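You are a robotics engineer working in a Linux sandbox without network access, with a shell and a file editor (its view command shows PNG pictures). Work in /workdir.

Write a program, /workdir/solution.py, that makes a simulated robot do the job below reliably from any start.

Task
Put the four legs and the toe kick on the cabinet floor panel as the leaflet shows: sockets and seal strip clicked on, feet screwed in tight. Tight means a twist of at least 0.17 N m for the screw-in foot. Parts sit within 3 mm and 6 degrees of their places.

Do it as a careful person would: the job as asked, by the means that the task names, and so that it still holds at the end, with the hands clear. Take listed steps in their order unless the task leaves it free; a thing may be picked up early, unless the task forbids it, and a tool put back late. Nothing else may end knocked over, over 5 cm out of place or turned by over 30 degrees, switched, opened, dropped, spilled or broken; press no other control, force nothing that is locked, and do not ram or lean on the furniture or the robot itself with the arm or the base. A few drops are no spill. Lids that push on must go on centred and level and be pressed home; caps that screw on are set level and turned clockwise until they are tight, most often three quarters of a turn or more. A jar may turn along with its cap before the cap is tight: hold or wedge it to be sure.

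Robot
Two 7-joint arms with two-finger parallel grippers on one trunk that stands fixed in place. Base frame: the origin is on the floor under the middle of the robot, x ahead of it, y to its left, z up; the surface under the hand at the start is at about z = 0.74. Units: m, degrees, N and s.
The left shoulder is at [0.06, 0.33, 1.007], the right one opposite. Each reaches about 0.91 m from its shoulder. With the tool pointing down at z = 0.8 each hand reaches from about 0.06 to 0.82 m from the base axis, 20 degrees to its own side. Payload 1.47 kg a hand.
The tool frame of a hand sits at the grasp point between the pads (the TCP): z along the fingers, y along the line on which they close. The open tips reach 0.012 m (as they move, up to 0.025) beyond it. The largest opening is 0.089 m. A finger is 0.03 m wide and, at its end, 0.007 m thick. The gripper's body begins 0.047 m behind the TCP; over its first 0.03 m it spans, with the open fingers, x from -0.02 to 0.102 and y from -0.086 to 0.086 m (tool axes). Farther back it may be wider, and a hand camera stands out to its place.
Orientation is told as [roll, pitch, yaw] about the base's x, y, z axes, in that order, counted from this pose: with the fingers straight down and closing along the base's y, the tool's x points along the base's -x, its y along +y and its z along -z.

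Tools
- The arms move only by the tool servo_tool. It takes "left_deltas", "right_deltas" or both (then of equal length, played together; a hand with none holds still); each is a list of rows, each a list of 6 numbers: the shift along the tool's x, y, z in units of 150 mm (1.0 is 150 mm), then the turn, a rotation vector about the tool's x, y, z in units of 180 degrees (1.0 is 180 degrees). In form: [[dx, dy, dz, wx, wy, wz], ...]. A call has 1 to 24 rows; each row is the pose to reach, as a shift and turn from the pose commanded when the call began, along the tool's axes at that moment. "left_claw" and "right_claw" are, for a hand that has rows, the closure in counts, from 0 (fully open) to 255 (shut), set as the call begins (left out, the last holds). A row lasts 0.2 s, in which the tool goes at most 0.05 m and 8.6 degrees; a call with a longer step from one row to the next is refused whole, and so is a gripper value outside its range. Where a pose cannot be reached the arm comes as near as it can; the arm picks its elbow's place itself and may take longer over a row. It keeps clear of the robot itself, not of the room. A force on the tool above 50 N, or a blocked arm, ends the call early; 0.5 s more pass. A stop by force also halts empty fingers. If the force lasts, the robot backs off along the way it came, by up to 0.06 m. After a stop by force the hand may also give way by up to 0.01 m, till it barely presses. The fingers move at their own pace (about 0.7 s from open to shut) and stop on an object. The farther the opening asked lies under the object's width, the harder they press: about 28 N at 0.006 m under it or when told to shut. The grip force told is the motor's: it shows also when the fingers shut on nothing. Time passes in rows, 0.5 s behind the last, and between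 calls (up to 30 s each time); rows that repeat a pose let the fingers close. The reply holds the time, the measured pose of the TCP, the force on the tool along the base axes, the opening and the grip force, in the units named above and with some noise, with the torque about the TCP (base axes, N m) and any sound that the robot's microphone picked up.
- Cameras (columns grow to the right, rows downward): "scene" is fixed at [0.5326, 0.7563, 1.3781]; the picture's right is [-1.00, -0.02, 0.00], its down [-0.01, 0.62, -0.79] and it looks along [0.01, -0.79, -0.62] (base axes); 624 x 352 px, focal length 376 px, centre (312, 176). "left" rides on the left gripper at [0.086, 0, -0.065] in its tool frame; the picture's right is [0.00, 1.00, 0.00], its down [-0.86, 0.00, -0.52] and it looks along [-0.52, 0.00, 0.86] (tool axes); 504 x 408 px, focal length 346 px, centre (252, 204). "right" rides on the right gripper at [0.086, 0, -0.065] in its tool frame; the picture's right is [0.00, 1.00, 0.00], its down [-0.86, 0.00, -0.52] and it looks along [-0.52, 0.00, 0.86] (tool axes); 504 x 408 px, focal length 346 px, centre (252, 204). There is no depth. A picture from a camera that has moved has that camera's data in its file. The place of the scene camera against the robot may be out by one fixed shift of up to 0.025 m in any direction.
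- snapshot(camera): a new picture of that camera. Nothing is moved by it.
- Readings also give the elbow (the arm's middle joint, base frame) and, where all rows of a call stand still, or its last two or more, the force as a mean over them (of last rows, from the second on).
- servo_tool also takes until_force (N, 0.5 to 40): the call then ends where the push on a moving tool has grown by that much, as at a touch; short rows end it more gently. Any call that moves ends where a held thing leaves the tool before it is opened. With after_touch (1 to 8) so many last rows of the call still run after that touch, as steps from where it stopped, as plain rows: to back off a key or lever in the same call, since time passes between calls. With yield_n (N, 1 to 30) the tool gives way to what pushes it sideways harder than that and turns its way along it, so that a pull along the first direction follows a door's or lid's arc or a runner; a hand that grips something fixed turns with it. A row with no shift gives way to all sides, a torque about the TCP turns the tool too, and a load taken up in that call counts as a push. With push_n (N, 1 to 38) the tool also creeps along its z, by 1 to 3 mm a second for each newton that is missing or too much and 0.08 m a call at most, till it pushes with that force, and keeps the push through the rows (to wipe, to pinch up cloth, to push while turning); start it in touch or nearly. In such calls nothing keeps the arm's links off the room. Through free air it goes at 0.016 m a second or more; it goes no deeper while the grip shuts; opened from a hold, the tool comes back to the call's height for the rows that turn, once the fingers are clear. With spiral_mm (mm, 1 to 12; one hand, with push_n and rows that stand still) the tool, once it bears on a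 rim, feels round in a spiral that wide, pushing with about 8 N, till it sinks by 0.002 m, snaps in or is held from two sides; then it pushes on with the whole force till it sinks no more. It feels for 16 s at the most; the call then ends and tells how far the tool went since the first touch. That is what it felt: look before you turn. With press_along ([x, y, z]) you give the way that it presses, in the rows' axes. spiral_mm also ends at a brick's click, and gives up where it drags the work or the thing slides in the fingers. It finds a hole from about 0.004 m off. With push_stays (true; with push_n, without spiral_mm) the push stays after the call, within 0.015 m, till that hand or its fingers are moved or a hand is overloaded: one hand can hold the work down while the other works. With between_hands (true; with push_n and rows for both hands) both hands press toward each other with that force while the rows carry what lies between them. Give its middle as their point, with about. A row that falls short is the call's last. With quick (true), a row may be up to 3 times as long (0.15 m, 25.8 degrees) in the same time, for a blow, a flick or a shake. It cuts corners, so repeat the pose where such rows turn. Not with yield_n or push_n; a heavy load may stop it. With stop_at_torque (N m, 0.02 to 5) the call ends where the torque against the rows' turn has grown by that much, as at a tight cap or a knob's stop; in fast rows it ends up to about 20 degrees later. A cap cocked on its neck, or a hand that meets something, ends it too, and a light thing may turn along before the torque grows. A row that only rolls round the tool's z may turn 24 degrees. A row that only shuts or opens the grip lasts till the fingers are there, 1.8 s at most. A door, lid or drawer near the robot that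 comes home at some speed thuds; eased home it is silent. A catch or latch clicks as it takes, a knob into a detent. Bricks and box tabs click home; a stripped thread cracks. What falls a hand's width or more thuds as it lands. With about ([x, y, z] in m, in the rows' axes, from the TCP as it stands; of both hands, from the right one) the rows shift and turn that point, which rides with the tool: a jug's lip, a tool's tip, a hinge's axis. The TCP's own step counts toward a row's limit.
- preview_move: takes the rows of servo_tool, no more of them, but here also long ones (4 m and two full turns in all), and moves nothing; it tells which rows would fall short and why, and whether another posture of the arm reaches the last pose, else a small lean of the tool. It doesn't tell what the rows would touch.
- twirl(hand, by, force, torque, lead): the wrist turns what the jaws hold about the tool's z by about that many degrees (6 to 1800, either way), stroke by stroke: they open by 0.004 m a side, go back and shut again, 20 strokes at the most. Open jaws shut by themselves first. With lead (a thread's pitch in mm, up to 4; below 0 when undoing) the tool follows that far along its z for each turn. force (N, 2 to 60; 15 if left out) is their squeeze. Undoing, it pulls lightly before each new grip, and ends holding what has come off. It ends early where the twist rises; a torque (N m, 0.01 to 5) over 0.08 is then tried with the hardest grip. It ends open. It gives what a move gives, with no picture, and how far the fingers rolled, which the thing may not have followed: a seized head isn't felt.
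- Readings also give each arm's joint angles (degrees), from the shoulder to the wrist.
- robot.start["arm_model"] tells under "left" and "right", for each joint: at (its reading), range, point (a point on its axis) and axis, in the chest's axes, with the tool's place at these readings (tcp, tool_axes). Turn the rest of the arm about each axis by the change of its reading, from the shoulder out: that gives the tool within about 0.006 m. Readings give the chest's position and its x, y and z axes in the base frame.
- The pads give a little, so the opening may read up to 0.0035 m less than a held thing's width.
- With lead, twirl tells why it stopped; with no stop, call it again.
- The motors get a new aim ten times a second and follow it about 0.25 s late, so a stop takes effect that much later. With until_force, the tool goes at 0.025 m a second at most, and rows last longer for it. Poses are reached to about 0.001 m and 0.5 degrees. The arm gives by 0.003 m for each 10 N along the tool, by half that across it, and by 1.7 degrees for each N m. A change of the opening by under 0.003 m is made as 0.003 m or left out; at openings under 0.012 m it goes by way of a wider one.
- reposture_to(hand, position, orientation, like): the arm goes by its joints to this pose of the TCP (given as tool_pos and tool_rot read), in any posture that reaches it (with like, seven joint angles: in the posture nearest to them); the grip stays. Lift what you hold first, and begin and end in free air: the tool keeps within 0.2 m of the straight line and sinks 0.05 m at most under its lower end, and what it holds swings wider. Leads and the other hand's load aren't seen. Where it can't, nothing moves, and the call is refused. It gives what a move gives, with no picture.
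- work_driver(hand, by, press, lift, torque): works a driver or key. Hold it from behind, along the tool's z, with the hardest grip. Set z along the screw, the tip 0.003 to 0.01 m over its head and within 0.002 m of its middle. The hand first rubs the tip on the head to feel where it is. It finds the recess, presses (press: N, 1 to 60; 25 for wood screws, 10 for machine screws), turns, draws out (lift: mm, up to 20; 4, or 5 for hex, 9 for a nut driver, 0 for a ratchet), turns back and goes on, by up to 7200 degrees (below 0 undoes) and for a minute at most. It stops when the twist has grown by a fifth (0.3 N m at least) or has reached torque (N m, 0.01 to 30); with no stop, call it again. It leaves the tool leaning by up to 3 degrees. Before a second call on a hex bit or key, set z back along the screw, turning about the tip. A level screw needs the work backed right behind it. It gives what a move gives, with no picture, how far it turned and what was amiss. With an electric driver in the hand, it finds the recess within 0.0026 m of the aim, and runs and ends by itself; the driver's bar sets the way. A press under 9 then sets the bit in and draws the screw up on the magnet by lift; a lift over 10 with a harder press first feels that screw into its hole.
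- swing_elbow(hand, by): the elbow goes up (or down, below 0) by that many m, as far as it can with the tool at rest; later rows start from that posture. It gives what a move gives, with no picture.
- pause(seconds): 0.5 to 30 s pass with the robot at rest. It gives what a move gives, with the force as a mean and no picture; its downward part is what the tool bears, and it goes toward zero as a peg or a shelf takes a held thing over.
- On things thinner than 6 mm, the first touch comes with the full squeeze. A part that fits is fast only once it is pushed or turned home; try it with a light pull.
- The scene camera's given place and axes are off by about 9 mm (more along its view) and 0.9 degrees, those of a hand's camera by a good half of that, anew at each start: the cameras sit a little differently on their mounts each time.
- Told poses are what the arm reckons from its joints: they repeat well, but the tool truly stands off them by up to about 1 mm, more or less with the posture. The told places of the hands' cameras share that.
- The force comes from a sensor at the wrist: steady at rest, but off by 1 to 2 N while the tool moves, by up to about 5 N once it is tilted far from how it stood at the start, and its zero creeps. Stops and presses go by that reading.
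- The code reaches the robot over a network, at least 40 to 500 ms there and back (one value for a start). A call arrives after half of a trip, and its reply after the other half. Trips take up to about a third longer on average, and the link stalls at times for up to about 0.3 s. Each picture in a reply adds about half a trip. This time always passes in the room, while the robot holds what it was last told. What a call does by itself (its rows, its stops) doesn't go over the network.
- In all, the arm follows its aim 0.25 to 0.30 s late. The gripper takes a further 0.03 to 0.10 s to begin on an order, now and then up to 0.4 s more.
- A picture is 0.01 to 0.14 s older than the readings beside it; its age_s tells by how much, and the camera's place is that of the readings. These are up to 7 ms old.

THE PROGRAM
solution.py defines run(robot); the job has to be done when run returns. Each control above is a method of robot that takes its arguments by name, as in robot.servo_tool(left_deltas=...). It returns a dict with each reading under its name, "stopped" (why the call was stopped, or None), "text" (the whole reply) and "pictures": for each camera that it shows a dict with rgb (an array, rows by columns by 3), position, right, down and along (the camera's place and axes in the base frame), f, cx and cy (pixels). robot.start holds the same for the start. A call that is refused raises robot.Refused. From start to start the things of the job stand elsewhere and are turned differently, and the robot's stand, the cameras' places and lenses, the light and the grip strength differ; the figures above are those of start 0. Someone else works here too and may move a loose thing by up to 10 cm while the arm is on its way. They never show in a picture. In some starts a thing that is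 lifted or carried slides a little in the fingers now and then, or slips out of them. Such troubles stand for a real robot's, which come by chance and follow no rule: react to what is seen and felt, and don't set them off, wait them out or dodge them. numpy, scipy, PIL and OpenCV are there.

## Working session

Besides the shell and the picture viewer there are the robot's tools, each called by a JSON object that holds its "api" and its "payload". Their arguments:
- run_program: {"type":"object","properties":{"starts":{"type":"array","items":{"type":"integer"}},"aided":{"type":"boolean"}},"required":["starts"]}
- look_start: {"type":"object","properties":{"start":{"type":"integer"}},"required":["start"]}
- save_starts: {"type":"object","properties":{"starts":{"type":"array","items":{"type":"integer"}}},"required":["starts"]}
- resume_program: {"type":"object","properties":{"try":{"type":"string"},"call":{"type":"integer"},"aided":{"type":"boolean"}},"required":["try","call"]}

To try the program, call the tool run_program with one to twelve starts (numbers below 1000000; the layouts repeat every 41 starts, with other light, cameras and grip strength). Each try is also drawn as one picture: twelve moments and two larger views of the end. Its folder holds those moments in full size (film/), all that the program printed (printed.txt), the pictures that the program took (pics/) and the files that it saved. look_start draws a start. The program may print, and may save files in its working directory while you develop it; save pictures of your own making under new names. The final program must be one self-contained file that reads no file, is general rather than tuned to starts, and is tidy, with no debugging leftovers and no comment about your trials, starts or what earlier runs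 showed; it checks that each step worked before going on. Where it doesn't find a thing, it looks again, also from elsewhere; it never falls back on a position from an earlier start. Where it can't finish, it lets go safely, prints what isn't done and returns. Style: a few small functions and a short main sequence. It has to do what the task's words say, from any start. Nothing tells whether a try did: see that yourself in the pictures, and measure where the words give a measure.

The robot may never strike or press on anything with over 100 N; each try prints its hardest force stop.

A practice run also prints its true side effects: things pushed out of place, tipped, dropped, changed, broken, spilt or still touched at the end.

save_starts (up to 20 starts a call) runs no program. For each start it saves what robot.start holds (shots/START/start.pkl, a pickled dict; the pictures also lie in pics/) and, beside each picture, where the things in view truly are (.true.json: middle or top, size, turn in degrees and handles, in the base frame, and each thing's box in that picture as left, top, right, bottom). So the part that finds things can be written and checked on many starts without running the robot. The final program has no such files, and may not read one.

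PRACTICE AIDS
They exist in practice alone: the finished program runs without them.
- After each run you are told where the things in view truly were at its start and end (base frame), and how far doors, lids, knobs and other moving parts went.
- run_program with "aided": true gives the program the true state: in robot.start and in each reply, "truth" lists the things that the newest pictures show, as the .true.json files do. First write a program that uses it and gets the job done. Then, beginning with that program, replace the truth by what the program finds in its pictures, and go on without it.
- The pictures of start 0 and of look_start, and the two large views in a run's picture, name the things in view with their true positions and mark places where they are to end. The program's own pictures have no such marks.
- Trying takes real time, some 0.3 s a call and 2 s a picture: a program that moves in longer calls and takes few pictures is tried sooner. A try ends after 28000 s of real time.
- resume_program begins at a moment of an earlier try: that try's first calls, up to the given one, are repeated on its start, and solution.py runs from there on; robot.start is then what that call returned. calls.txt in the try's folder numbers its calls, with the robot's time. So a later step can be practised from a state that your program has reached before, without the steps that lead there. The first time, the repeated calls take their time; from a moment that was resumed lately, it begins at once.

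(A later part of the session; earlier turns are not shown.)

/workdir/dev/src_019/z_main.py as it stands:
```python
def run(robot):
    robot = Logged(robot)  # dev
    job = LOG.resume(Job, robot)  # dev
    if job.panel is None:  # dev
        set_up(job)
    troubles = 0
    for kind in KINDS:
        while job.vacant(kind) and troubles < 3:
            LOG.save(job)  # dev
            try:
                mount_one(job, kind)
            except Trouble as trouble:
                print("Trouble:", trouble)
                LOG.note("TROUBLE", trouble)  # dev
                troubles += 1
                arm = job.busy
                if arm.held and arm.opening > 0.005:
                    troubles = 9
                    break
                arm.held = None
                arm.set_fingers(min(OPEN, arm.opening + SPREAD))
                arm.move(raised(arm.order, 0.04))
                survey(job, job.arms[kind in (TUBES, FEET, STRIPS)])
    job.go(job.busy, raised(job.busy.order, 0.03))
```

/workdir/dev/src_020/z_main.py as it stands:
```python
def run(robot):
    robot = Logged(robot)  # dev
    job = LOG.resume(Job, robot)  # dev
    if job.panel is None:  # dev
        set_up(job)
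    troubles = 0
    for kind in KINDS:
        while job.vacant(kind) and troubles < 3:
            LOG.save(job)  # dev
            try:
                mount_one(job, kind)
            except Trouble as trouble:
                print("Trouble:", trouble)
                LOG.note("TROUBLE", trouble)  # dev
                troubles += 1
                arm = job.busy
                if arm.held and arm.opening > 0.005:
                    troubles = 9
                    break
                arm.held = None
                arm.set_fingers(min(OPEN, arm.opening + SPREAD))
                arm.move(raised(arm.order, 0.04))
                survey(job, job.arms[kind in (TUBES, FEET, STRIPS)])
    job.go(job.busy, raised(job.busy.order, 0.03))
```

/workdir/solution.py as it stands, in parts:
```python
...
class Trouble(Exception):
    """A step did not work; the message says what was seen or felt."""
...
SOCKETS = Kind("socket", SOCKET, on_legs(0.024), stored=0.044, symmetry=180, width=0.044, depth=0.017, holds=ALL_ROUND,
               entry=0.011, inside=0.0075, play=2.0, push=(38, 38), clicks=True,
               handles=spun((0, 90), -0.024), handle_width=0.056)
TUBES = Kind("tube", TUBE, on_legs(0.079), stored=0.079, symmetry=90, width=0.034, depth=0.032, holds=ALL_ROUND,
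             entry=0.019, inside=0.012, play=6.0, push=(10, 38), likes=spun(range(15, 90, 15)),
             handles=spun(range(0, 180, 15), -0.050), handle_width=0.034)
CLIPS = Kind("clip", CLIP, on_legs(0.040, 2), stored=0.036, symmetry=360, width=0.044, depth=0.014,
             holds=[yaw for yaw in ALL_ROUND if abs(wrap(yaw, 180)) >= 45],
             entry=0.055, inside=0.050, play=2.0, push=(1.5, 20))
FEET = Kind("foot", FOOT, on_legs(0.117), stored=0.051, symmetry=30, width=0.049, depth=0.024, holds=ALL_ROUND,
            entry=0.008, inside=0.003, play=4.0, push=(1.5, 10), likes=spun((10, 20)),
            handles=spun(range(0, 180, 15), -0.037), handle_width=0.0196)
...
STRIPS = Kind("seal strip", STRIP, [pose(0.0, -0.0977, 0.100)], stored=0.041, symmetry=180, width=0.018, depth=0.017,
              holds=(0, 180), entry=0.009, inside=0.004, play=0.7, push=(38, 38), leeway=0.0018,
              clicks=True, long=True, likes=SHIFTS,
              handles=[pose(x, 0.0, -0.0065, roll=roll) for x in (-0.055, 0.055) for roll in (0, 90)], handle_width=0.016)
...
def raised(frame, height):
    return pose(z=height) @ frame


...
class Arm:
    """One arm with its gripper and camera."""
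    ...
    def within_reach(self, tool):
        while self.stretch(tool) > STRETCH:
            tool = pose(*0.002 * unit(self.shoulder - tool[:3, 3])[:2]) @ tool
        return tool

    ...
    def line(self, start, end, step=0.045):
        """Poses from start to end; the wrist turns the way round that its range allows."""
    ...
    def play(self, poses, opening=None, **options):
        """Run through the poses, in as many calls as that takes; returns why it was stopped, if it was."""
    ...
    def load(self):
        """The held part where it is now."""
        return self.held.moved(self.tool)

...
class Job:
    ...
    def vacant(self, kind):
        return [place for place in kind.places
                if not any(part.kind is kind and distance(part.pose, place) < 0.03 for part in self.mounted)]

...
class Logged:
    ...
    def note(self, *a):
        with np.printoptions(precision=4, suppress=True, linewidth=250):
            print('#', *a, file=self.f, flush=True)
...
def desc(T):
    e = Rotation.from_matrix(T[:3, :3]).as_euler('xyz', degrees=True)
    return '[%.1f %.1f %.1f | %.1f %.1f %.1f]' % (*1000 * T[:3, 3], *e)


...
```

```bash
cd /workdir; cat src/h_job.py src/i_steps.py
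```

```text
# ---------------------------------------------------------------- the state of the work

class Job:
    """What is known about the work: the panel, the parts on it, and the loose parts."""

    def __init__(self, robot):
        self.arms = [Arm(robot, side) for side in ("left", "right")]
        self.busy = self.arms[0]
        self.panel = self.middle = None
        self.mounted, self.loose, self.tried = [], [], []

    def assembly(self):
        return [Thing(PANEL, self.panel)] + [part.moved(self.panel) for part in self.mounted]

    def things(self):
        return [part.moved(self.panel) for part in self.mounted] + self.loose

    def other(self, arm):
        return self.arms[arm is self.arms[0]]

    def vacant(self, kind):
        return [place for place in kind.places
                if not any(part.kind is kind and distance(part.pose, place) < 0.03 for part in self.mounted)]

    def missing(self, kind):
        return len(self.vacant(kind)) - sum(part.kind is kind for part in self.loose)

    def go(self, arm, goal, opening=None):
        """Take this arm to the goal over everything on the table, after the other has made room."""
        if arm is not self.busy:
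            self.park()
            self.busy = arm
        hang = arm.tool[2, 3] - arm.load().heights()[0] if arm.held else 0.0
        top = max([TABLE + KICKS.stored] + [part.heights()[1] for part in self.things()])
        arm.travel(goal, top + max(hang, 0.025) + 0.03, opening)

    def park(self):
        self.go(self.busy, self.busy.park())
        self.busy.unwind()

    def look(self, arm, tool):
        self.go(arm, tool, None if arm.held else OPEN)
        return arm.snap()

    def look_round(self, arm, target, stances):
        side = np.sign(arm.shoulder[1])
        return [self.look(arm, arm.aim(target, reach, wind * side, lean)) for reach, wind, lean in stances]


# ---------------------------------------------------------------- finding out where everything is

PANEL_SPOTS = (0.54, 0.02), (0.44, 0.0), (0.60, 0.12), (0.58, -0.12), (0.42, 0.12), (0.42, -0.12)
CALIBRATION = (0.32, 130, 0), (0.34, 70, 20), (0.24, 20, 45), (0.36, -10, 35), (0.34, -70, 20), (0.30, -130, 0)
OVERVIEW = (0.40, -70, 25), (0.40, 0, 15), (0.40, 70, 15)
BOARDS = {0.31: (SOCKETS, CLIPS, KICKS), -0.31: (TUBES, FEET, STRIPS)}
FARTHER = (0.13, 0.16), (0.13, -0.16), (0.0, 0.50), (0.0, -0.50)


def set_up(job):
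    """Let each hand find the panel and calibrate its camera on it."""
    for arm in job.arms:
        arm.unwind()
    for arm in job.arms:
        for x, y in PANEL_SPOTS:
            panel = find_panel(job.look(arm, arm.aim(np.array([x, y, TABLE]), 0.46, 20.0, 30.0)))
            if panel is not None:
                panel = calibrate(arm, panel, job.look_round(arm, apply(panel, HOLES.mean(0)), CALIBRATION))
            if panel is not None:
                break
        else:
            raise Trouble("the floor panel was not found")
        job.panel, job.middle = panel, panel[:3, 3] - [0.015, 0.0, 0.0]


def overview(job, x, y):
    middle = job.middle + [x, y, 0.0]
    return Map(job.look_round(job.arms[y < 0] if y else job.busy, middle, OVERVIEW), middle, 0.30)


def follow_panel(job, area):
    """Find the panel again; it may have been moved."""
    turns = spun(yaw_of(job.panel) + np.arange(-40, 41, 2), job.panel[2, 3])
    fits = []
    for job.panel in [job.panel] + [frame for _, frame in area.matches(PANEL, turns, 2)]:
        fits.append(fit(job.assembly(), area.views, (0.004, 0.004, 0.001, 0, 0, 2)))
    job.panel = max(fits, key=lambda result: result[1])[0]
    LOG.note("follow", [(desc(f), round(s, 2)) for f, s in fits])  # dev


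def search(job, areas):
    """Look through the areas for the parts that are missing, standing at first and then in any attitude."""
    for kind, area in itertools.product(KINDS, areas):
        if job.missing(kind):
            job.loose += find_standing(kind, area, job.things())[:job.missing(kind)]
    for kind in KINDS[::-1]:
        hints = [job.panel @ raised(place, height) for place in job.vacant(kind) for height in (0.0, kind.entry)]
        for _ in range(job.missing(kind)):
            merit, part = max((stray for area in areas for stray in find_strays(kind, area, job.things(), hints)),
                              key=lambda stray: stray[0], default=(0.0, None))
            LOG.note("stray", kind.name, round(merit, 2), part and desc(part.pose), part and round(tilt_of(part.pose)))  # dev
            if merit < 1.15:
                break
            job.loose.append(part)


def take_stock(job):
    """Find the panel and all loose parts: on their boards, or wherever they have got to."""
    job.loose = []
    areas = [overview(job, 0.0, 0.0)]
    follow_panel(job, areas[0])
    for y, kinds in sorted(BOARDS.items(), key=lambda board: -board[0] * job.busy.shoulder[1]):
        areas.append(overview(job, 0.0, y))
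        for kind in filter(job.missing, kinds):
            job.loose += find_standing(kind, areas[-1], job.things())[:job.missing(kind)]
    turn_with_row([part for part in job.loose if part.kind is TUBES])
    search(job, areas)
    for x, y in FARTHER:
        if any(map(job.missing, KINDS)):
            search(job, [overview(job, x, y)])
    for part in job.loose:
        part.astray |= np.abs(apply(inv(job.panel), part.pose[:3, 3])).max() < 0.16


# ---------------------------------------------------------------- measuring from close by

def measure_loose(job, part, view):
    others = near(job.things(), part.pose) + [BOARD] * (not part.astray)
    slack = (0.002, 0.002, 0.002, 3, 3, 3) if part.astray else (0.003, 0.003, 0.001, 0, 0, 3)
    frame, support = best_fit(part.kind, [part.pose], [view], slack, others)
    LOG.note("loose", part.kind.name, desc(inv(part.pose) @ frame), round(support, 2))  # dev
    LOG.draw(view, [Part(part.kind, frame)], others, "loose %.2f" % support)  # dev
    if support < 0.25 or distance(frame, part.pose) > 0.012:
        raise Trouble(f"the {part.kind.name} is not where it was")
    part.pose = frame


def measure_held(arm, view, untouched):
    """Fit a small part in the hand; it may have slid between the fingers, and a touch may have tilted it."""
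    kind, load = arm.held.kind, arm.load()
    slack = (0.002, 0.001, 0.002, 0.5, 0.5 if untouched and not load.astray else 2.5, kind.spin)
    spins = spun(range(0, 90, 10) if kind is TUBES and load.astray else [0])
    starts = [raised(load.pose, z) @ spin for z in (0.0, -0.003) for spin in spins]
    frame, support = best_fit(kind, starts, [view], slack, axes=arm.tool[:3, :3])
    pivot = arm.tool @ pose(z=fingertip(kind.width) - kind.depth / 2)
    for pitches, margin in ((0,), 0.07), ((-14, -7, 7, 14), 0.15):
        if support < 0.6:
            starts = [pivot @ pose(x, 0.0, z, pitch=pitch) @ inv(pivot) @ load.pose for pitch in pitches
                      for x in np.arange(-0.008, 0.009, 0.004) for z in np.arange(-0.008, kind.depth, 0.004)]
            wide = best_fit(kind, starts, [view], slack, axes=arm.tool[:3, :3])
            LOG.note("held-wide", round(support, 2), round(wide[1], 2), desc(inv(frame) @ wide[0]))  # dev
            frame, support = wide if wide[1] > support + margin else (frame, support)
    LOG.note("held", kind.name, "in tool", desc(inv(arm.tool) @ frame @ DOWN), "moved", desc(inv(load.pose) @ frame), round(support, 2))  # dev
    LOG.draw(view, [Part(kind, frame)], [], "held %.2f" % support)  # dev
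    if support < 0.3:
        raise Trouble(f"the {kind.name} is not seen between the fingers")
    arm.held.pose = inv(arm.tool) @ frame


def measure_slide(arm, view):
    """The ends of a long part in the hand are out of sight; only a clear slide downward is taken from the picture."""
    kind, load = arm.held.kind, arm.load()
    fits = [fit([load.moved(pose(z=-drop))], [view], (0.0001, 0.0004, 0.001, 0.1, 0.2, 0.1), axes=arm.tool[:3, :3])
            for drop in np.arange(0.0, kind.depth, 0.003)]
    frame, support = max(fits, key=lambda result: result[1])
    LOG.note("held", kind.name, "moved", desc(inv(load.pose) @ frame), round(support, 2), round(fits[0][1], 2))  # dev
    LOG.draw(view, [Part(kind, frame)], [], "held %.2f" % support)  # dev
    if support > 0.7 and load.pose[2, 3] - frame[2, 3] > 0.003:
        arm.held.pose = inv(arm.tool) @ frame


def measure_panel(job, arm, view):
    """Fit the panel with all that is on it; returns its pose as this view has it."""
    others = job.loose + ([arm.load()] if arm.held else [])
    frame, support = fit(job.assembly(), [view], (0.003, 0.003, 0.001, 0.1, 0.1, 1), others)
    if support < 0.55:
        wide = fit(job.assembly(), [view], (0.01, 0.01, 0.001, 0.1, 0.1, 3), others, reaches=(20, 14, 8, 5, 3, 2, 2))
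        LOG.note("wide", round(support, 2), round(wide[1], 2))  # dev
        frame, support = max((frame, support), wide, key=lambda result: result[1])
    LOG.note("panel", desc(frame), round(support, 2))  # dev
    LOG.draw(view, [Thing(PANEL, frame)] + [part.moved(frame) for part in job.mounted], others, "panel %.2f" % support)  # dev
    if support < 0.4:
        raise Trouble("the panel is not where it was")
    job.panel = pose(*frame[:3, 3], yaw_of(frame))
    return frame


def measure_goal(job, arm, view, kind, place):
    """Where a part has to go, from the panel and from the part that takes it."""
    panel = measure_panel(job, arm, view)
    goal = pose(*(panel @ place)[:3, 3], yaw_of(panel @ place))
    mate = {TUBES: SOCKETS, CLIPS: TUBES, FEET: TUBES, STRIPS: KICKS}.get(kind)
    parts = [part.moved(panel) for part in job.mounted]
    for part in parts:
        if part.kind is mate and np.linalg.norm((part.pose - goal)[:2, 3]) < 0.02:
            others = near(parts + job.loose, part.pose) + ([arm.load()] if arm.held else [])
            frame, support = fit([part], [view], (0.001, 0.001, 0.0003, 0, 0, 0.5), others, reaches=(3, 2, 2))
            LOG.note("mate", desc(inv(part.pose) @ frame), round(support, 2))  # dev
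            frame = frame if support > 0.4 else part.pose
            goal = pose(*frame[:2, 3], goal[2, 3], yaw_of(goal) + wrap(yaw_of(frame) - yaw_of(goal), 90.0))
    return goal


def measure_placed(job, view, part, goal):
    """Fit a part that should be at its goal; it may be where it was let go, but no deeper than the goal."""
    others = [thing for thing in job.things() if distance(thing.pose, part.pose) > 1e-6]
    starts = [goal, raised(part.pose, max(0.0, goal[2, 3] - part.pose[2, 3]))]
    frame, support = best_fit(part.kind, starts, [view], (0.002, 0.002, 0.001, 0.5, 0.5, 3), others)
    LOG.note("check", part.kind.name, desc(inv(goal) @ frame), round(support, 2))  # dev
    LOG.draw(view, [Part(part.kind, frame)], others, "check %.2f" % support)  # dev
    if support < 0.3 or tilt_of(frame) > 6.0:
        raise Trouble(f"the {part.kind.name} is not seen in its place")
    part.pose = frame


# ---------------------------------------------------------------- handling the parts

def grasp(job, arm, part, hold, width):
    """Come down round a loose part and shut the fingers on it."""
    tool, opening = part.pose @ hold, max(width, part.kind.width) + SPREAD
    job.tried.append(tool)
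    tips = apply(tool, [0.0, 0.0, fingertip(width)])
    job.go(arm, lifted(tool, part.heights()[1] - tips[2] + 0.01), opening)
    if arm.move(tool, step=0.005, until_force=6):
        if distance(arm.tool, tool) > 0.007:
            raise Trouble(f"the fingers met something on the way down to the {part.kind.name}")
        tool = lifted(arm.tool, fingertip(width) - fingertip(opening) + 0.001)
    arm.move(tool)
    shut_on(arm, part, width)
    job.loose.remove(part)


def shut_on(arm, part, width):
    arm.set_fingers(0.0)
    if abs(arm.opening - width) > 0.005:
        raise Trouble(f"the fingers shut to {arm.opening:.3f} m on the {part.kind.name}")
    arm.held, arm.gripped, arm.origin = part.moved(inv(arm.tool)), arm.opening, part.pose
    if not part.astray:
        arm.held.pose[1, 3] = 0.0


def pick(job, arm, part, hold, width):
    measure_loose(job, part, job.look(arm, arm.sight(part, part.pose @ hold)))
    grasp(job, arm, part, hold, width)
    if arm.move(arm.within_reach(raised(arm.order, 0.025)), step=0.005, until_force=40):
        raise Trouble(f"the {part.kind.name} is stuck")


def release(job, arm):
    part, arm.held = arm.load(), None
    job.loose.append(part)
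    arm.set_fingers(arm.opening + SPREAD)
    arm.move(arm.within_reach(lifted(arm.order, part.kind.depth + 0.008)), step=0.01)
    return part


def gap(arm, goal):
    """How far the held part is above its goal."""
    return arm.load().pose[2, 3] - goal[2, 3]


def lead_in(arm, goal, turns):
    """Lower the held part into its mate; where it catches, turn it a little under a light push."""
    kind = arm.held.kind
    tool = goal @ inv(arm.held.pose)
    arm.move(raised(tool, kind.entry + 0.004), step=0.015)
    arm.move(raised(tool, kind.entry + 0.002))
    arm.move(raised(tool, kind.inside - 0.003), step=0.0015, until_force=min(3.0, kind.probe))
    LOG.note("off", desc(inv(goal) @ arm.load().pose))  # dev
    for turn in (0.0, 0.0, *turns):
        if gap(arm, goal) < kind.inside:
            break
        arm.bear(kind.probe, tool)
        if turn:
            arm.turn(goal[:3, 3], turn, turns[0] / 6, stop_at_torque=0.2)
        LOG.note("off", desc(inv(goal) @ arm.load().pose))  # dev
    return gap(arm, goal) < kind.inside


def push_home(arm, goal):
    """Push the held part down, step by step, till it clicks or is at its place."""
    least, most = arm.held.kind.push
    if gap(arm, goal) > 0.008:
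        arm.move(raised(arm.order, 0.002 - gap(arm, goal)), step=0.004, until_force=6)
    for _ in range(16):
        if arm.clicked or arm.force[2] > most or gap(arm, goal) < (0.003 if arm.force[2] > least else -0.008):
            break
        arm.bear(arm.force[2] + (3.0 if least < 8 else 6.0), goal @ inv(arm.held.pose))
    LOG.note("off", desc(inv(goal) @ arm.load().pose), "F %.0f" % arm.force[2])  # dev
    arm.relax()


def feel_in(arm, goal, radius):
    """Try to get the held part in at its goal, and then round about that."""
    kind = arm.held.kind
    arm.move(raised(goal @ inv(arm.held.pose), kind.entry + 0.025))
    if arm.move(raised(arm.order, -0.018), step=0.005, until_force=8):
        return False
    arm.clicked = False
    for x, y in [(0.0, 0.0), *circle(np.full(6, radius))]:
        if lead_in(arm, goal @ pose(x, y), kind.turns[:2] if x or y else kind.turns):
            return True
        arm.move(raised(arm.tool, 0.006), step=0.005)
    return False


def seat(job, arm, place, hold):
    """Put the held part in its place; where it does not go in, look again.  Returns the place as it was turned."""
    kind = arm.held.kind
    for attempt, radius in enumerate((0.002, 0.0012, 0.003, 0.002)):
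        view = job.look(arm, drawn_back(job.panel @ place @ hold))
        if kind.long:
            measure_slide(arm, view)
        else:
            measure_held(arm, view, untouched=attempt == 0)
        place = min(turned_places(kind, place), key=lambda turned: angle_between(job.panel @ turned, arm.load().pose))
        goal = measure_goal(job, arm, view, kind, place)
        if feel_in(arm, goal, radius):
            push_home(arm, goal)
            return place
        if kind is SOCKETS:
            place = turn_pegs(job, arm, place)
        hold = inv(arm.held.pose)
    raise Trouble(f"the {kind.name} does not go in")


def turn_pegs(job, arm, place):
    """A socket's pegs are hidden under its square plate: take them to stand the other way, if the arm can."""
    held = arm.held.pose @ pose(yaw=90.0)
    cost, turned = putting(job, arm, SOCKETS, place, inv(held))
    if cost == np.inf:
        return place
    arm.held.pose = held
    return turned


def press(arm, part, hold):
    """Press on the top of a part with the fingertips."""
    tool = raised(part.pose @ hold, part.kind.depth)
    arm.move(raised(tool, 0.01), opening=max(part.kind.width - 0.014, 0.0))
    arm.move(raised(tool, -0.004), step=0.002, until_force=4)
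    for _ in range(12):
        if not arm.clicked and arm.force[2] < part.kind.push[1] + 2:
            arm.bear(arm.force[2] + 6.0, tool)
    arm.move(raised(tool, 0.02), step=0.005)


def mend(job, arm, part, hold, goal):
    """Take hold of a part that does not sit well, ease it over to its goal and push it home."""
    grasp(job, arm, part, hold, part.kind.width)
    arm.move(raised(arm.order, 0.002), step=0.001)
    arm.move(raised(goal @ inv(arm.held.pose), gap(arm, goal)), step=0.001)
    push_home(arm, goal)
    part = release(job, arm)
    if part.kind.push[0] > 8 and not arm.clicked:
        press(arm, part, hold)
    return part


def sits_well(part, goal, leeway):
    off = inv(goal) @ part.pose
    straight = part.kind.symmetry < 180 or abs(yaw_of(off)) < 2.5
    return straight and np.hypot(*off[:2, 3]) < leeway and -0.004 < off[2, 3] < 0.0025


def settle(job, arm, part, place, hold):
    """Look at a part that was just let go, and mend its seat till it is right."""
    kind = part.kind
    for leeway, nudge in (kind.leeway, 0.0), (kind.leeway, 0.0015), (0.0025, -0.0015), (0.003, None):
        view = job.look(arm, arm.sight(part, job.panel @ place @ hold))
        goal = measure_goal(job, arm, view, kind, place)
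        measure_placed(job, view, part, goal)
        if arm.clicked:
            goal = job.panel @ place
        unfastened = kind.clicks and not arm.clicked
        if sits_well(part, goal, leeway) and not unfastened:
            job.loose.remove(part)
            job.mounted.append(Part(kind, place if kind in (SOCKETS, TUBES) else inv(job.panel) @ part.pose))
            return job.mounted[-1]
        LOG.note("MEND", kind.name, arm.clicked, desc(inv(goal) @ part.pose))  # dev
        if nudge is not None:
            part = mend(job, arm, part, hold, goal @ pose(nudge * unfastened))
    raise Trouble(f"the {kind.name} does not sit right in its place")
```

```bash
cd /workdir; cat src/j_hand.py src/k_screw.py src/z_main.py; cat dev/build.sh dev/proxy.py dev/lg.sh dev/resume.sh
```

```text
# ---------------------------------------------------------------- righting a fallen part between the two hands

BODY = Shape([Prism(rectangle(0.122, 0.150, 0.041), -0.100, -0.047), Prism(circle(np.full(12, 0.05)), -0.200, -0.077)])
MEETING = [pose(0.50, 0.0, 1.04, pitch=pitch) for pitch in range(0, 360, 15)]


def surface(things):
    return np.vstack([apply(thing.pose, prism.rims[::2, :3]) for thing in things for prism in thing.shape.prisms])


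def handle_holds(part):
    """The holds from above on the handles of a fallen part that clear the rest of it and what it lies on."""
    width = part.kind.handle_width
    for handle, turn, lean in itertools.product(part.kind.handles, (0, 180), (0, 15, -15, 30, -30)):
        frame = part.pose @ handle
        x, y, z = frame[:3, 1]
        if abs(z) < 0.4:
            tool = (pose(*frame[:3, 3], np.degrees(np.arctan2(-x, y)), roll=np.degrees(np.arcsin(z)))
                    @ hand_pose([0, 0, 0], turn, lean) @ pose(z=0.008 - fingertip(width)))
            tool = lifted(tool, max(0.0, part.heights()[0] + 0.002 - surface(fingers(tool, width))[:, 2].min()))
            if part.gap(surface(fingers(tool, width + 0.008))) > 0.002:
                yield inv(part.pose) @ tool


def hands_gap(kind, giving, taking_hold):
    """The least room between the hand that gives a part and the hand that takes it."""
    hands = [fingers(hold, width + SPREAD / 2) + [Thing(BODY, hold)]
             for hold, width in ((giving, kind.handle_width), (taking_hold, kind.width))]
    return min(thing.gap(points) for hand, points in zip(hands, map(surface, hands[::-1])) for thing in hand)


def meeting(taker, giving, hold):
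    """The cost and the part's pose for the hands to meet, each from its own side, the cameras away from the robot."""
    left, right = (hold, giving) if taker.side == "left" else (giving, hold)
    frame = pose(*(left[:3, 3] + right[:3, 3]) / 2)
    across = unit(right[:3, 2] - left[:3, 2])
    ahead = unit(np.cross(across, left[:3, 0]))
    frame[:3, :3] = np.column_stack([ahead, across, np.cross(ahead, across)])
    frames = np.array(MEETING) @ inv(frame)
    tools = np.array([frames @ left, frames @ right])
    costs = (0.5 * (1 - tools[..., 0, 0]) ** 2 + 2 * (1 + tools[..., 2, 2]) ** 2).sum(0)
    costs[(tools[..., 0, 0].min(0) < -0.5) | (tools[..., 2, 2].max(0) > 0.2)] = np.inf
    return costs.min(), frames[costs.argmin()]


def handover_ways(job, part):
    """The ways in which one hand lifts the part by a handle and the other takes it by its top."""
    kind, holds, lifts = part.kind, list(handle_holds(part)), {}
    for arm in job.arms:
        options = [(taking(job, job.other(arm), part, hold, kind.handle_width), hold) for hold in holds]
        lifts[arm] = sorted((option for option in options if option[0] < np.inf), key=lambda option: option[0])[:10]

    def sources(arm, hold):
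        for cost, giving in lifts[arm]:
            cost += meeting(arm, giving, hold)[0]
            if cost < np.inf and (room := hands_gap(kind, giving, hold)) > 0.002:
                yield cost + 0.01 / room, giving

    return possible_ways(job, kind, sources)


def beside(arm, tool):
    """The upright pose from which an arm tips its hand over to this one."""
    return hand_pose([0.46, 0.7 * arm.shoulder[1], 1.06], hand_yaw(tool))


def pass_across(giver, taker, tool):
    """The taker comes in along its fingers, takes over, and goes back the way it came."""
    kind = giver.held.kind
    taker.reach(tool @ pose(z=-0.04), step=0.02)
    try:
        taker.reach(tool, step=0.005, until_force=5)
        shut_on(taker, giver.load(), kind.width)
        giver.held = None
        giver.set_fingers(giver.opening + SPREAD)
    finally:
        taker.move(tool @ pose(z=-0.08), step=0.01, opening=None if taker.held else kind.width + SPREAD)


def hand_over(job, part, way):
    kind, taker, giver = part.kind, way.arm, job.other(way.arm)
    pick(job, giver, part, way.source, kind.handle_width)
    giving = inv(giver.held.pose)
    frame = meeting(taker, giving, way.hold)[1]
    job.go(giver, beside(giver, frame @ giving))
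    try:
        taker.move(beside(taker, frame @ way.hold), opening=kind.width + SPREAD)
        giver.reach(frame @ giving)
        taker.reach(frame @ way.hold @ pose(z=-0.10))
        pass_across(giver, taker, giver.load().pose @ way.hold)
    finally:
        job.busy = taker if taker.held else giver
        idle = job.other(job.busy)
        idle.move(beside(idle, idle.order), step=0.03)
        idle.move(idle.park())
        idle.unwind()
        job.busy.move(beside(job.busy, job.busy.order), step=0.03)
    taker.origin = pose(*apply(job.panel, [0, 0, -kind.shape.corners[:, 2].min()]), yaw_of(taker.load().pose))


# ---------------------------------------------------------------- screwing the feet in

PITCH = 0.005
TIGHT = 0.25
SCREWED_IN = 0.101


def screw_stance(job, foot):
    """The arm and the lean that allow the widest strokes, and how far these go to each side."""
    options = []
    for arm, lean in itertools.product(job.arms, LEANS):
        easy = arm.easy_yaw(foot[:3, 3])
        span = 0
        while span < 120 and arm.stretch(pose(*foot[:3, 3]) @ grip(FEET, easy + span + 20, lean)) < STRETCH - 0.008:
            span += 4
        options.append((span - 6 * lean + 10 * (arm is job.busy) - 500 * (span < 30), arm, lean, max(span, 10)))
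    return max(options, key=lambda option: option[0])[1:]


def stroke(arm, top, hold, angle):
    """Grip the foot and turn it clockwise; returns how far it sank and whether it is tight."""
    arm.move(top @ hold)
    arm.move(top @ hold)
    arm.set_fingers(0.0)
    if abs(arm.opening - FEET.width) > 0.005:
        raise Trouble(f"the fingers shut to {arm.opening:.3f} m on the foot")
    start = arm.tool
    if arm.turn(top[:3, 3], -angle, 8.0, PITCH * angle / 360, stop_at_torque=0.12):
        for _ in range(10):
            if arm.torque[2] <= TIGHT:
                arm.turn(top[:3, 3], -3.0, 1.0)
    result = start[2, 3] - arm.tool[2, 3] - 0.0003 * arm.force[2], arm.torque[2] > TIGHT
    arm.set_fingers(FEET.width + SPREAD)
    return result


def tighten(job, foot):
    """Screw the foot in, stroke by stroke, and see that it is down on its tube."""
    arm, lean, span = screw_stance(job, job.panel @ foot.pose)
    LOG.note("----- screw", arm.side, lean, span)  # dev
    spot = (job.panel @ foot.pose)[:3, 3]
    hold = grip(FEET, arm.easy_yaw(spot) + span, lean)
    view = job.look(arm, drawn_back(pose(*spot) @ hold))
    top = pose(*(measure_panel(job, arm, view) @ foot.pose)[:3, 3])
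    arm.move(raised(top @ hold, 0.025), opening=FEET.width + SPREAD)
    for _ in range(900 // span + 1):
        sunk, tight = stroke(arm, top, hold, 2 * span)
        top, foot.pose = raised(top, -sunk), raised(foot.pose, -sunk)
        if tight:
            break
    else:
        raise Trouble("the foot does not get tight")
    arm.move(arm.within_reach(raised(arm.order, 0.025)))
    LOG.note("top", desc(inv(job.panel) @ top))  # dev
    foot.pose = pose(*foot.pose[:2, 3], SCREWED_IN, yaw_of(foot.pose))
    view = job.look(arm, drawn_back(arm.order))
    goal = measure_goal(job, arm, view, FEET, pose(*foot.pose[:3, 3]))
    seen = foot.moved(job.panel)
    measure_placed(job, view, seen, goal)
    foot.pose = inv(job.panel) @ seen.pose
    if not sits_well(seen, goal, FEET.leeway):
        raise Trouble("the foot is not down on its tube")


# ---------------------------------------------------------------- the job

ATTEMPTS = 8


def mount(job, kind):
    """Bring one part of this kind to its place, one that has gone astray first; returns it."""
    parts = [part for part in job.loose if part.kind is kind]
    strays = [part for part in parts if part.astray][:1]
    ways = possible_ways(job, kind, lambda arm, hold: [(taking(job, arm, part, hold, kind.width), part)
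                                                       for part in strays or parts])
    if ways:
        way = ways[0]
        LOG.note("=====", kind.name, way.arm.side, "cost %.1f" % way.cost, desc(way.source.pose), "->", desc(way.place), "lean", round(tilt_of(way.hold @ DOWN)))  # dev
        pick(job, way.arm, way.source, way.hold, kind.width)
    elif strays and (ways := handover_ways(job, strays[0])):
        way = ways[-1]
        LOG.note("===== handover", kind.name, way.arm.side, "cost %.1f" % way.cost, desc(strays[0].pose), desc(way.source), desc(way.hold))  # dev
        hand_over(job, strays[0], way)
    else:
        raise Trouble(f"no {kind.name} is found that can be taken")
    place = seat(job, way.arm, way.place, way.hold)
    hold = inv(way.arm.held.pose)
    return settle(job, way.arm, release(job, way.arm), place, hold)


def free_hand(job):
    """Put down what the working hand holds, open it and lift it clear."""
    arm = job.busy
    if arm.held:
        tool = arm.origin @ inv(arm.held.pose)
        job.go(arm, raised(tool, 0.06))
        arm.move(raised(tool, -0.002), step=0.004, until_force=5)
        release(job, arm)
    else:
        arm.set_fingers(arm.opening + SPREAD)
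        arm.move(arm.within_reach(lifted(arm.order, 0.04)), step=0.01)


def persist(job, step, subject):
    """Do a step; after trouble, free the hand, look where everything is, and try again."""
    for attempt in range(ATTEMPTS):
        try:
            if attempt:
                free_hand(job)
                take_stock(job)
            return step(job, subject)
        except Trouble as trouble:
            LOG.note("TROUBLE", trouble)  # dev
            if attempt == ATTEMPTS - 1:
                raise
            print(f"Trying again: {trouble}.")


def run(robot):
    robot = Logged(robot)  # dev
    job = Job(robot)
    LOG.resume(job)  # dev
    try:
        set_up(job)
        take_stock(job)
        for kind in KINDS:
            while job.vacant(kind):
                LOG.save(job)  # dev
                part = persist(job, mount, kind)
                if kind is FEET:
                    persist(job, tighten, part)
        print("All parts are in their places.")
    except Trouble as trouble:
        print(f"Giving up: {trouble}.")
        for kind in filter(job.vacant, KINDS):
            print(f"Not done: {len(job.vacant(kind))} x {kind.name}.")
    for step in free_hand, Job.park:
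        with contextlib.suppress(Trouble):
            step(job)
#!/bin/bash
# build.sh [main file]: development build with logging; build.sh final: the tidy program
cd /workdir
if [ "$1" = final ]; then cat src/[a-z]_*.py | grep -v '  # dev$' > solution.py
else cat src/[a-y]_*.py dev/proxy.py ${1:-src/z_main.py} > solution.py; fi
python3 -m py_compile solution.py && wc -l solution.py

# ---------------------------------------------------------------- dev logging
class Logged:
    KEYS = ('tool_pos', 'tool_rot', 'contact_force', 'ft_torque', 'grip_width', 'joint angles')
    def __init__(self, robot):
        self._r = robot; self.start = robot.start; self.Refused = robot.Refused
        self.n = 0; self.f = open('log.txt', 'w')
        global LOG
        LOG = self
    def note(self, *a):
        with np.printoptions(precision=4, suppress=True, linewidth=250):
            print('#', *a, file=self.f, flush=True)
    def save(self, job):
        import pickle
        st = dict(panel=job.panel, middle=job.middle, busy=job.arms.index(job.busy), mounts=[a.mount for a in job.arms], whites=[a.white for a in job.arms],
                  mounted=[(KINDS.index(p.kind), p.pose) for p in job.mounted], loose=[(KINDS.index(p.kind), p.pose, p.astray) for p in job.loose])
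        pickle.dump(st, open(f'state_{self.n}.pkl', 'wb')); self.note('STATE', self.n)
    def resume(self, job):
        import pickle
        if 'RESUME' in globals():
            self.n, blob = RESUME; st = pickle.loads(blob)
            job.panel = st['panel']; job.middle = st['middle']; job.busy = job.arms[st['busy']]
            for a, m, w in zip(job.arms, st['mounts'], st['whites']): a.mount = m; a.white = w
            job.mounted = [Part(KINDS[k], f) for k, f in st['mounted']]; job.loose = [Part(KINDS[k], f, a) for k, f, a in st['loose']]
            g = globals(); real = g['take_stock']
            g['set_up'] = lambda job: None
            g['take_stock'] = lambda job: g.__setitem__('take_stock', real)
    def draw(self, v, things, others=(), txt=''):
        im = (255 * (v.rgb / 255) ** 0.6).astype(np.uint8)
        e = np.vstack([t.edges(v.eye) for t in things]); e = e[v.shows(e[:, :3], (*things, *others))]
        px = v.project(e[:, :3])
        c = (px.max(0) + px.min(0)) / 2 if len(px) else np.array([252, 204]); h = max(np.ptp(px, axis=0).max() / 2 + 25, 50) if len(px) else 250
        S = 400; k = S / (2 * h); A = np.array([[k, 0, S / 2 - k * c[0]], [0, k, S / 2 - k * c[1]]])
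        out = cv2.warpAffine(im, A, (S, S), flags=cv2.INTER_CUBIC)
        for p in px @ A[:, :2].T + A[:, 2]: cv2.circle(out, (int(round(p[0] * 8)), int(round(p[1] * 8))), 7, (255, 0, 0), -1, cv2.LINE_AA, 3)
        cv2.putText(out, f'{self.n} {txt}', (3, 14), 0, 0.5, (255, 255, 0), 1, cv2.LINE_AA)
        self.k = self.__dict__.get('k', 0) + 1
        cv2.imwrite(f'fit_{self.n:04d}_{self.k:03d}_{txt.split()[0]}.jpg', out[..., ::-1])
    def __getattr__(self, name):
        fn = getattr(self._r, name)
        def call(**kw):
            try:
                r = fn(**kw)
            except Exception as e:
                self.note('REFUSED', name, e); raise
            self.n += 1
            args = ','.join(f"{k}={len(v) if k.endswith('deltas') else (np.round(v, 3).tolist() if isinstance(v, (list, float)) else v)}" for k, v in kw.items())
            s = f"{self.n} {name} {args}"
            sides = [h for h in ('left', 'right') if h + '_deltas' in kw or kw.get('hand') == h] or (['left', 'right'] if name == 'pause' else [])
            if 't' in r:
                s += f" t={r['t']}"
                for h in sides:
                    s += ' | ' + ' '.join(str(r.get(h + '_' + k)).replace(' ', '') for k in self.KEYS)
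            extra = [l for l in r['text'].split('\n') if not l.startswith(('t:', 'left_', 'right_', 'chest', 'taken')) and 'joints allow' not in l]
            if extra: s += ' >> ' + ' / '.join(extra)
            s = s.replace('the force on the tool changed by as much as was asked', 'TOUCH').replace("the commanded pose now lies on the row's line, as far along as the tool got", 'cmd=line').replace('the commanded pose is now the measured one', 'cmd=meas').replace('it sank and bears again, or is held from two sides', 'SANK').replace(' (left hand)', '').replace(' (right hand)', '').replace('stopped in row', 'row')
            s = s.replace("the commanded pose now lies on the row's line, as far along as the tool got", 'cmd=line').replace('the commanded pose now lies on the rows line, as far along as the tool got', 'cmd=line')
            print(s, file=self.f, flush=True)
            return r
        return call


def desc(T):
    e = Rotation.from_matrix(T[:3, :3]).as_euler('xyz', degrees=True)
    return '[%.1f %.1f %.1f | %.1f %.1f %.1f]' % (*1000 * T[:3, 3], *e)


#!/bin/bash
# lg.sh run [from [to]]
d=$(ls -d /workdir/runs/$1* | head -1)
awk -v a=${2:-0} -v b=${3:-100000} '/^[0-9]/{n=$1} n>=a && n<=b' $d/log.txt | grep -v "^[0-9]* snapshot" | sed "s/servo_tool //; s/_deltas//; s/'//g; s/left/L/g; s/right/R/g" | if [ -z "$J" ]; then sed -E 's/ \[[-0-9.]+(,[-0-9.]+){6}\]//g'; else cat; fi | cut -c1-${W:-330}
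#!/bin/bash
# resume.sh rundir n [main]: build a development program that goes on from a saved state
cd /workdir; dev/build.sh $3
python3 -c "
import sys
print('RESUME = (%s, %r)' % ('$2', open('runs/$1/state_$2.pkl','rb').read()))" >> solution.py
```

```bash
cd /workdir; cat dev/drop_main.py; ls dev; ls runs; cat dev/ed1.py; cat dev/t27.py
```

```text
def run(robot):
    import pickle, random
    robot = Logged(robot)
    job = Job(robot)
    set_up(job)
    random.seed(int(job.panel[0, 3] * 1e5))
    pickle.dump(dict(mounts=[a.mount for a in job.arms], panel=job.panel, loose=[(KINDS.index(p.kind), p.pose) for p in job.loose]), open('setup.pkl', 'wb'))
    for kind in (KICKS, STRIPS, SOCKETS, TUBES, FEET, CLIPS):
        if kind is KICKS and random.random() < 0.6:
            continue
        try:
            way = best_way(job, kind, random.choice(kind.places))
            if way[0] == np.inf:
                continue
            _, arm, part, hold, place = way
            pick(job, arm, part, hold)
            hang = arm.tool[2, 3] - arm.load().heights()[0]
            height = TABLE + KICKS.stored + hang + 0.03
            goal = drawn_back(job.panel @ place @ hold)
            up = [raised(t, max(0, height - t[2, 3])) for t in (arm.order, goal)]
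            arm.move(arm.within_reach(up[0]))
            path = [arm.within_reach(t) for t in arm.line(arm.order, up[1], 0.04)]
            k = random.randrange(1, len(path) + 1)
            arm.play(path[:k])
            LOG.note('DROP', kind.name, desc(arm.load().pose))
            arm.held = None
            arm.play(path[k:] or path[-1:], OPEN)
        except Trouble as t:
            print(t)
            job.busy.held = None
            job.busy.set_fingers(OPEN)
            job.busy.move(raised(job.busy.order, 0.05))
    out = []
    for arm, y in ((job.arms[0], 0.31), (job.arms[0], 0.0), (job.arms[1], -0.31)):
        side = np.sign(arm.shoulder[1])
        middle = job.panel[:3, 3] + [-0.015, y, 0.0]
        for wind, lean in ((-70, 25), (0, 15), (70, 15)):
            job.go(arm, arm.aim(middle, 0.40, wind * side, lean), OPEN)
            robot.pause(seconds=0.5)
            r = robot.snapshot(camera=arm.side)
            out.append(dict(side=arm.side, picture=r['pictures'][arm.side], truth=r.get('truth'), tool=arm.tool, middle=middle))
    pickle.dump(out, open('views.pkl', 'wb'))
ba.py
build.sh
c0.pkl
c6.pkl
drop_main.py
ed1.py
exp_common.py
exp_main.py
ins.py
lg.sh
lib0.py
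lib1.py
m.png
m0.png
m6.png
mont.py
o1.txt
o2.txt
proxy.py
reach.py
resume.sh
rv.py
sd.py
short_main.py
src_019
src_020
src_022
survey_main.py
sv.py
t1.py
t10.py
t11.py
t12.py
t13.py
t14.py
t15.py
t16.py
t17.py
t18.py
t19.py
t2.py
t20.py
t21.py
t22.py
t23.py
t24.py
t25.py
t26.py
t27.py
t28.py
t29.py
t3.py
t4.py
t5.py
t6.py
t7.py
t8.py
t9.py
tile.py
truth.py
u.py
v.py
002_start1
004_start0
005_start0
006_start0
007_start0
008_start0
009_start0
010_start14
011_start1
011_start13
011_start16
011_start20
011_start22
011_start27
011_start29
011_start3
011_start6
011_start9
012_start0
012_start1
012_start20
013_start0
014_start0
014_start1
014_start20
015_start0
015_start1
015_start20
015_start3
015_start6
015_start9
016_start20
017_start0
018_start20
019_start1
019_start10
019_start12
019_start13
019_start15
019_start16
019_start2
019_start22
019_start4
019_start5
019_start7
019_start8
020_start0
020_start1
020_start14
020_start16
020_start2
020_start20
020_start3
020_start4
020_start6
020_start9
021_start14
021_start5
022_start0
022_start11
022_start14
022_start17
022_start18
022_start20
022_start21
022_start3
022_start5
022_start6
022_start7
022_start9
import re
def sub(f,a,b,n=1):
    p='/workdir/src/'+f; s=open(p).read(); assert s.count(a)>=1,(f,a); assert n==0 or s.count(a)==n,(f,a,s.count(a)); open(p,'w').write(s.replace(a,b))
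if __name__=='__main__':
    sub('b_models.py','''LOBES = circle(0.0243 + 0.0007 * np.cos(np.arange(96) * np.pi / 4))
FOOT = Shape([Prism(circle(0.0238), -0.0145, sharp=False), Prism(circle(0.0236), -0.023, -0.0145, taper=0.6),
              Prism(circle(0.0098), -0.045, -0.023)], [rim(LOBES), rim(LOBES, -0.0145)])
''','''LOBES = 0.0243 + 0.0007 * np.cos(np.arange(96) * np.pi / 4)
FOOT = Shape([Prism(circle(0.0230), -0.002, sharp=False), Prism(circle(0.0236), -0.014, -0.0018, sharp=False),
              Prism(circle(0.0236), -0.023, -0.014, sharp=False, taper=0.6), Prism(circle(0.0104), -0.0445, -0.023)],
             [rim(circle(LOBES - 0.0006)), rim(circle(LOBES), -0.0018), rim(circle(LOBES), -0.014),
              rim(circle(0.0142), -0.023)])
''')
    sub('b_models.py','''    play: float             # it is turned this much each way where it catches
''','''    turns: tuple            # it is turned by these angles, one after the other, where it catches
''')
    sub('b_models.py','''    clicks: bool = False
''','''    spin: float = 10.0      # how far a picture of it in the hand may change its yaw
    clicks: bool = False
''')
    sub('b_models.py','play=2.0, push=(38, 38)','turns=(2, -4), push=(38, 38)')
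    sub('b_models.py','''play=6.0, push=(10, 38), likes=spun(range(15, 90, 15)),
             handles=spun(range(0, 180, 15), -0.050)''','''turns=(6, -12, -39, 90), push=(10, 38), spin=1.5,
             handles=spun(range(0, 180, 10), -0.050)''')
    sub('b_models.py','play=2.0, push=(1.5, 20))','turns=(2, -4), push=(1.5, 20), spin=0.2)')
    sub('b_models.py','play=4.0,','turns=(4, -8),')
    sub('b_models.py','handles=spun(range(0, 180, 15), -0.037), handle_width=0.0196','handles=spun(range(0, 180, 10), -0.037), handle_width=0.0205')
    sub('b_models.py','play=0.7,','turns=(0.7, -1.4),',2)
    sub('c_vision.py','axes=np.eye(3), likes=True):','axes=np.eye(3)):')
    sub('c_vision.py','*kind.likes * likes]','*kind.likes]')
    sub('h_job.py','''(0.002, 0.002, 0.001, 0.5, 0.5, 3), others,
                              likes=part.kind is not TUBES)''','''(0.002, 0.002, 0.001, 0.5, 0.5, 3), others)''')
    s=open('/workdir/src/h_job.py').read()
    a=s.index('def measure_held'); b=s.index('def measure_slide')
    s=s[:a]+'''def measure_held(arm, view, untouched):
    """Fit a small part in the hand; it may have slid between the fingers, and a touch may have tilted it."""
    kind, load = arm.held.kind, arm.load()
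    slack = (0.002, 0.001, 0.002, 0.5, 0.5 if untouched and not load.astray else 2.5, kind.spin)
    spins = spun(range(0, 90, 10) if kind is TUBES and load.astray else [0])
    starts = [raised(load.pose, z) @ spin for z in (0.0, -0.003) for spin in spins]
    frame, support = best_fit(kind, starts, [view], slack, axes=arm.tool[:3, :3])
    pivot = arm.tool @ pose(z=fingertip(kind.width) - kind.depth / 2)
    for pitches, margin in ((0,), 0.07), ((-14, -7, 7, 14), 0.15):
        if support < 0.6:
            starts = [pivot @ pose(x, 0.0, z, pitch=pitch) @ inv(pivot) @ load.pose for pitch in pitches
                      for x in np.arange(-0.008, 0.009, 0.004) for z in np.arange(-0.008, kind.depth, 0.004)]
            wide = best_fit(kind, starts, [view], slack, axes=arm.tool[:3, :3])
            LOG.note("held-wide", round(support, 2), round(wide[1], 2), desc(inv(frame) @ wide[0]))  # dev
            frame, support = wide if wide[1] > support + margin else (frame, support)
    LOG.note("held", kind.name, "in tool", desc(inv(arm.tool) @ frame @ DOWN), "moved", desc(inv(load.pose) @ frame), round(support, 2))  # dev
    LOG.draw(view, [Part(kind, frame)], [], "held %.2f" % support)  # dev
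    if support < 0.3:
        raise Trouble(f"the {kind.name} is not seen between the fingers")
    arm.held.pose = inv(arm.tool) @ frame


'''+s[b:]
    open('/workdir/src/h_job.py','w').write(s)
    sub('h_job.py','''        self.go(self.busy, self.busy.park())
        self.busy.swing_to(self.busy.park())
''','''        self.go(self.busy, self.busy.park())
        self.busy.unwind()
''')
    sub('h_job.py','arm.swing_to(arm.park())','arm.unwind()')
    # arm
    sub('d_arm.py','''def raised(frame, height):''','''def hand_yaw(tool):
    """The yaw that the hand would have if it were tipped the shortest way to point down."""
    frame = tool @ DOWN
    return np.degrees(np.arctan2(frame[1, 0] - frame[0, 1], frame[0, 0] + frame[1, 1]))


def raised(frame, height):''')
    sub('d_arm.py','wrap(yaw_of(tool @ DOWN) - self.easy_yaw','wrap(hand_yaw(tool) - self.easy_yaw')
    sub('d_arm.py','''                      Rotation.from_matrix((tool @ DOWN)[:3, :3]).as_euler("xyz", degrees=True)[1::-1]]
                for tool in (start, end))
        count = int(max(distance(start, end) / step, np.linalg.norm((b - a)[3:]) / 7.5)) + 1
        return [pose(*(a + (b - a) * k / count)) @ DOWN for k in range(1, count + 1)]
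''','''                      np.degrees(turn_of(pose(yaw=-hand_yaw(tool)) @ tool @ DOWN))] for tool in (start, end))
        count = int(max(distance(start, end) / step, np.abs(b - a)[3] / 7.5 + np.linalg.norm((b - a)[4:]) / 10,
                        np.linalg.norm((b - a)[3:]) / 7.5)) + 1
        return [pose(*row[:4]) @ twist([0, 0, 0], np.radians(row[4:])) @ DOWN for row in np.linspace(a, b, count + 1)[1:]]
''')
    s=open('/workdir/src/d_arm.py').read()
    a=s.index('    def swing_to'); b=s.index('    def load')
    s=s[:a]+'''    def unwind(self):
        """Go to the parking pose by the joints, with the elbow up and the wrist in the middle of its range."""
        with contextlib.suppress(Trouble):
            self.call("reposture_to", hand=self.side, position=self.park()[:3, 3].tolist(), orientation=[0, 0, 180],
                      like=[0, -30, 0, 130, 0, 70, 0])
        self.order = self.tool

'''+s[b:]
    open('/workdir/src/d_arm.py','w').write(s)
    sub('d_arm.py','''        return self.play(self.line(self.order, tool, step), **options)
''','''        return self.play(self.line(self.order, tool, step), **options)

    def reach(self, tool, step=0.03, **options):
        """Move straight to a pose that has to be met."""
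        if self.move(tool, step, **options) or distance(self.tool, tool) > 0.005 or angle_between(self.tool, tool) > 4:
            raise Trouble(f"the {self.side} hand does not get to its pose")
''')
    # plan
    sub('g_plan.py','return 3.0 * tries + strain(arm, tool, width, near','return 3.0 * tries + strain(arm, tool, max(width, part.kind.width), near')
    # steps
    sub('i_steps.py','''    tool = part.pose @ hold
    job.tried.append(tool)''','''    tool, opening = part.pose @ hold, max(width, part.kind.width) + SPREAD
    job.tried.append(tool)''')
    sub('i_steps.py','tips[2] + 0.01), width + SPREAD)','tips[2] + 0.01), opening)')
    sub('i_steps.py','fingertip(width) - fingertip(width + SPREAD) + 0.001','fingertip(width) - fingertip(opening) + 0.001')
    sub('i_steps.py','arm.opening, arm.tool\n','arm.opening, part.pose\n')
    sub('i_steps.py','def lead_in(arm, goal):','def lead_in(arm, goal, turns):')
    sub('i_steps.py','in (0.0, 0.0, kind.play, -2 * kind.play):','in (0.0, 0.0, *turns):')
    sub('i_steps.py','turn, kind.play / 6, stop','turn, turns[0] / 6, stop')
    sub('i_steps.py','lead_in(arm, goal @ pose(x, y))','lead_in(arm, goal @ pose(x, y), kind.turns[:2] if x or y else kind.turns)')
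    sub('i_steps.py','''    for radius in (0.002, 0.0012, 0.003, 0.002):''','''    for attempt, radius in enumerate((0.002, 0.0012, 0.003, 0.002)):''')
    sub('i_steps.py','''        (measure_slide if kind.long else measure_held)(arm, view)
''','''        if kind.long:
            measure_slide(arm, view)
        else:
            measure_held(arm, view, untouched=attempt == 0)
''')
    sub('z_main.py','''        job.go(arm, raised(arm.origin, 0.06))
        arm.move(raised(arm.origin, -0.002), step''','''        tool = arm.origin @ inv(arm.held.pose)
        job.go(arm, raised(tool, 0.06))
        arm.move(raised(tool, -0.002), step''')
    sub('z_main.py','ATTEMPTS = 6','ATTEMPTS = 8')
import re,glob,os,sys
from collections import defaultdict
R=defaultdict(list)
for d in sorted(glob.glob('/workdir/runs/%s_*'%sys.argv[1])):
    k=None
    for l in open(d+'/log.txt'):
        if l.startswith('# ====='):
            k=[0,0]; R[l.split()[2]].append(k)
        elif k is not None:
            if re.search(r'until_force=(3\.0|2\.5),',l): k[0]+=1
            if l.startswith('# off'): k[1]+=1
for n,v in R.items(): print(n,' '.join('%d/%d'%tuple(x) for x in v))
```

```bash
cd /workdir; cat > dev/drop_tail.py <<'EOF'


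# ---------------------------------------------------------------- dev: let go of parts on purpose to practise the recovery
import random
_travel, _mount, _set_up = Arm.travel, mount, set_up
PLAN = dict(armed=False, odds={}, count=0)


def set_up(job):
    _set_up(job)
    seed = int(job.panel[0, 3] * 1e3) * 7 + int(job.panel[1, 3] * 1e3) + SEED
    random.seed(seed)
    PLAN['odds'] = [{SOCKETS: 0.4, TUBES: 0.5, CLIPS: 0.5, FEET: 0.5, STRIPS: 1.0}, {CLIPS: 0.5, FEET: 0.7, STRIPS: 1.0},
                    {TUBES: 0.6, FEET: 0.5, STRIPS: 1.0}][random.randrange(3)]
    LOG.note('ODDS', {k.name: v for k, v in PLAN['odds'].items()})


def mount(job, kind):
    key = (kind.name, len(job.vacant(kind)))
    PLAN['armed'] = key not in PLAN and random.random() < PLAN['odds'].get(kind, 0.0)
    PLAN[key] = True
    try:
        return _mount(job, kind)
    finally:
        PLAN['armed'] = False


def travel(self, goal, height, opening=None):
    if not (self.held and PLAN['armed']):
        return _travel(self, goal, height, opening)
    PLAN['armed'] = False
    corners = [self.order] + [raised(tool, max(0.0, height - tool[2, 3])) for tool in (self.order, goal)] + [goal]
    path = [self.within_reach(tool) for start, end in zip(corners, corners[1:]) for tool in self.line(start, end, 0.04)]
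    k = random.randrange(1, len(path) + 1)
    self.play(path[:k])
    LOG.note('DROP', self.held.kind.name, desc(self.load().pose))
    part, self.held = self.held, None
    self.play(path[k:k + 2] or path[-1:], self.opening + 0.012)
    self.play([self.order], 0.0)
    raise Trouble(f"the {part.kind.name} was let go for practice")


Arm.travel = travel
SEED = 0
ATTEMPTS = 5
EOF
cat src/z_main.py dev/drop_tail.py > dev/drop_main.py; dev/build.sh dev/drop_main.py; python3 -m pyflakes solution.py 2>/dev/null | head; rm -rf dev/src_023; cp -r src dev/src_023
```

```text
1654 solution.py
```

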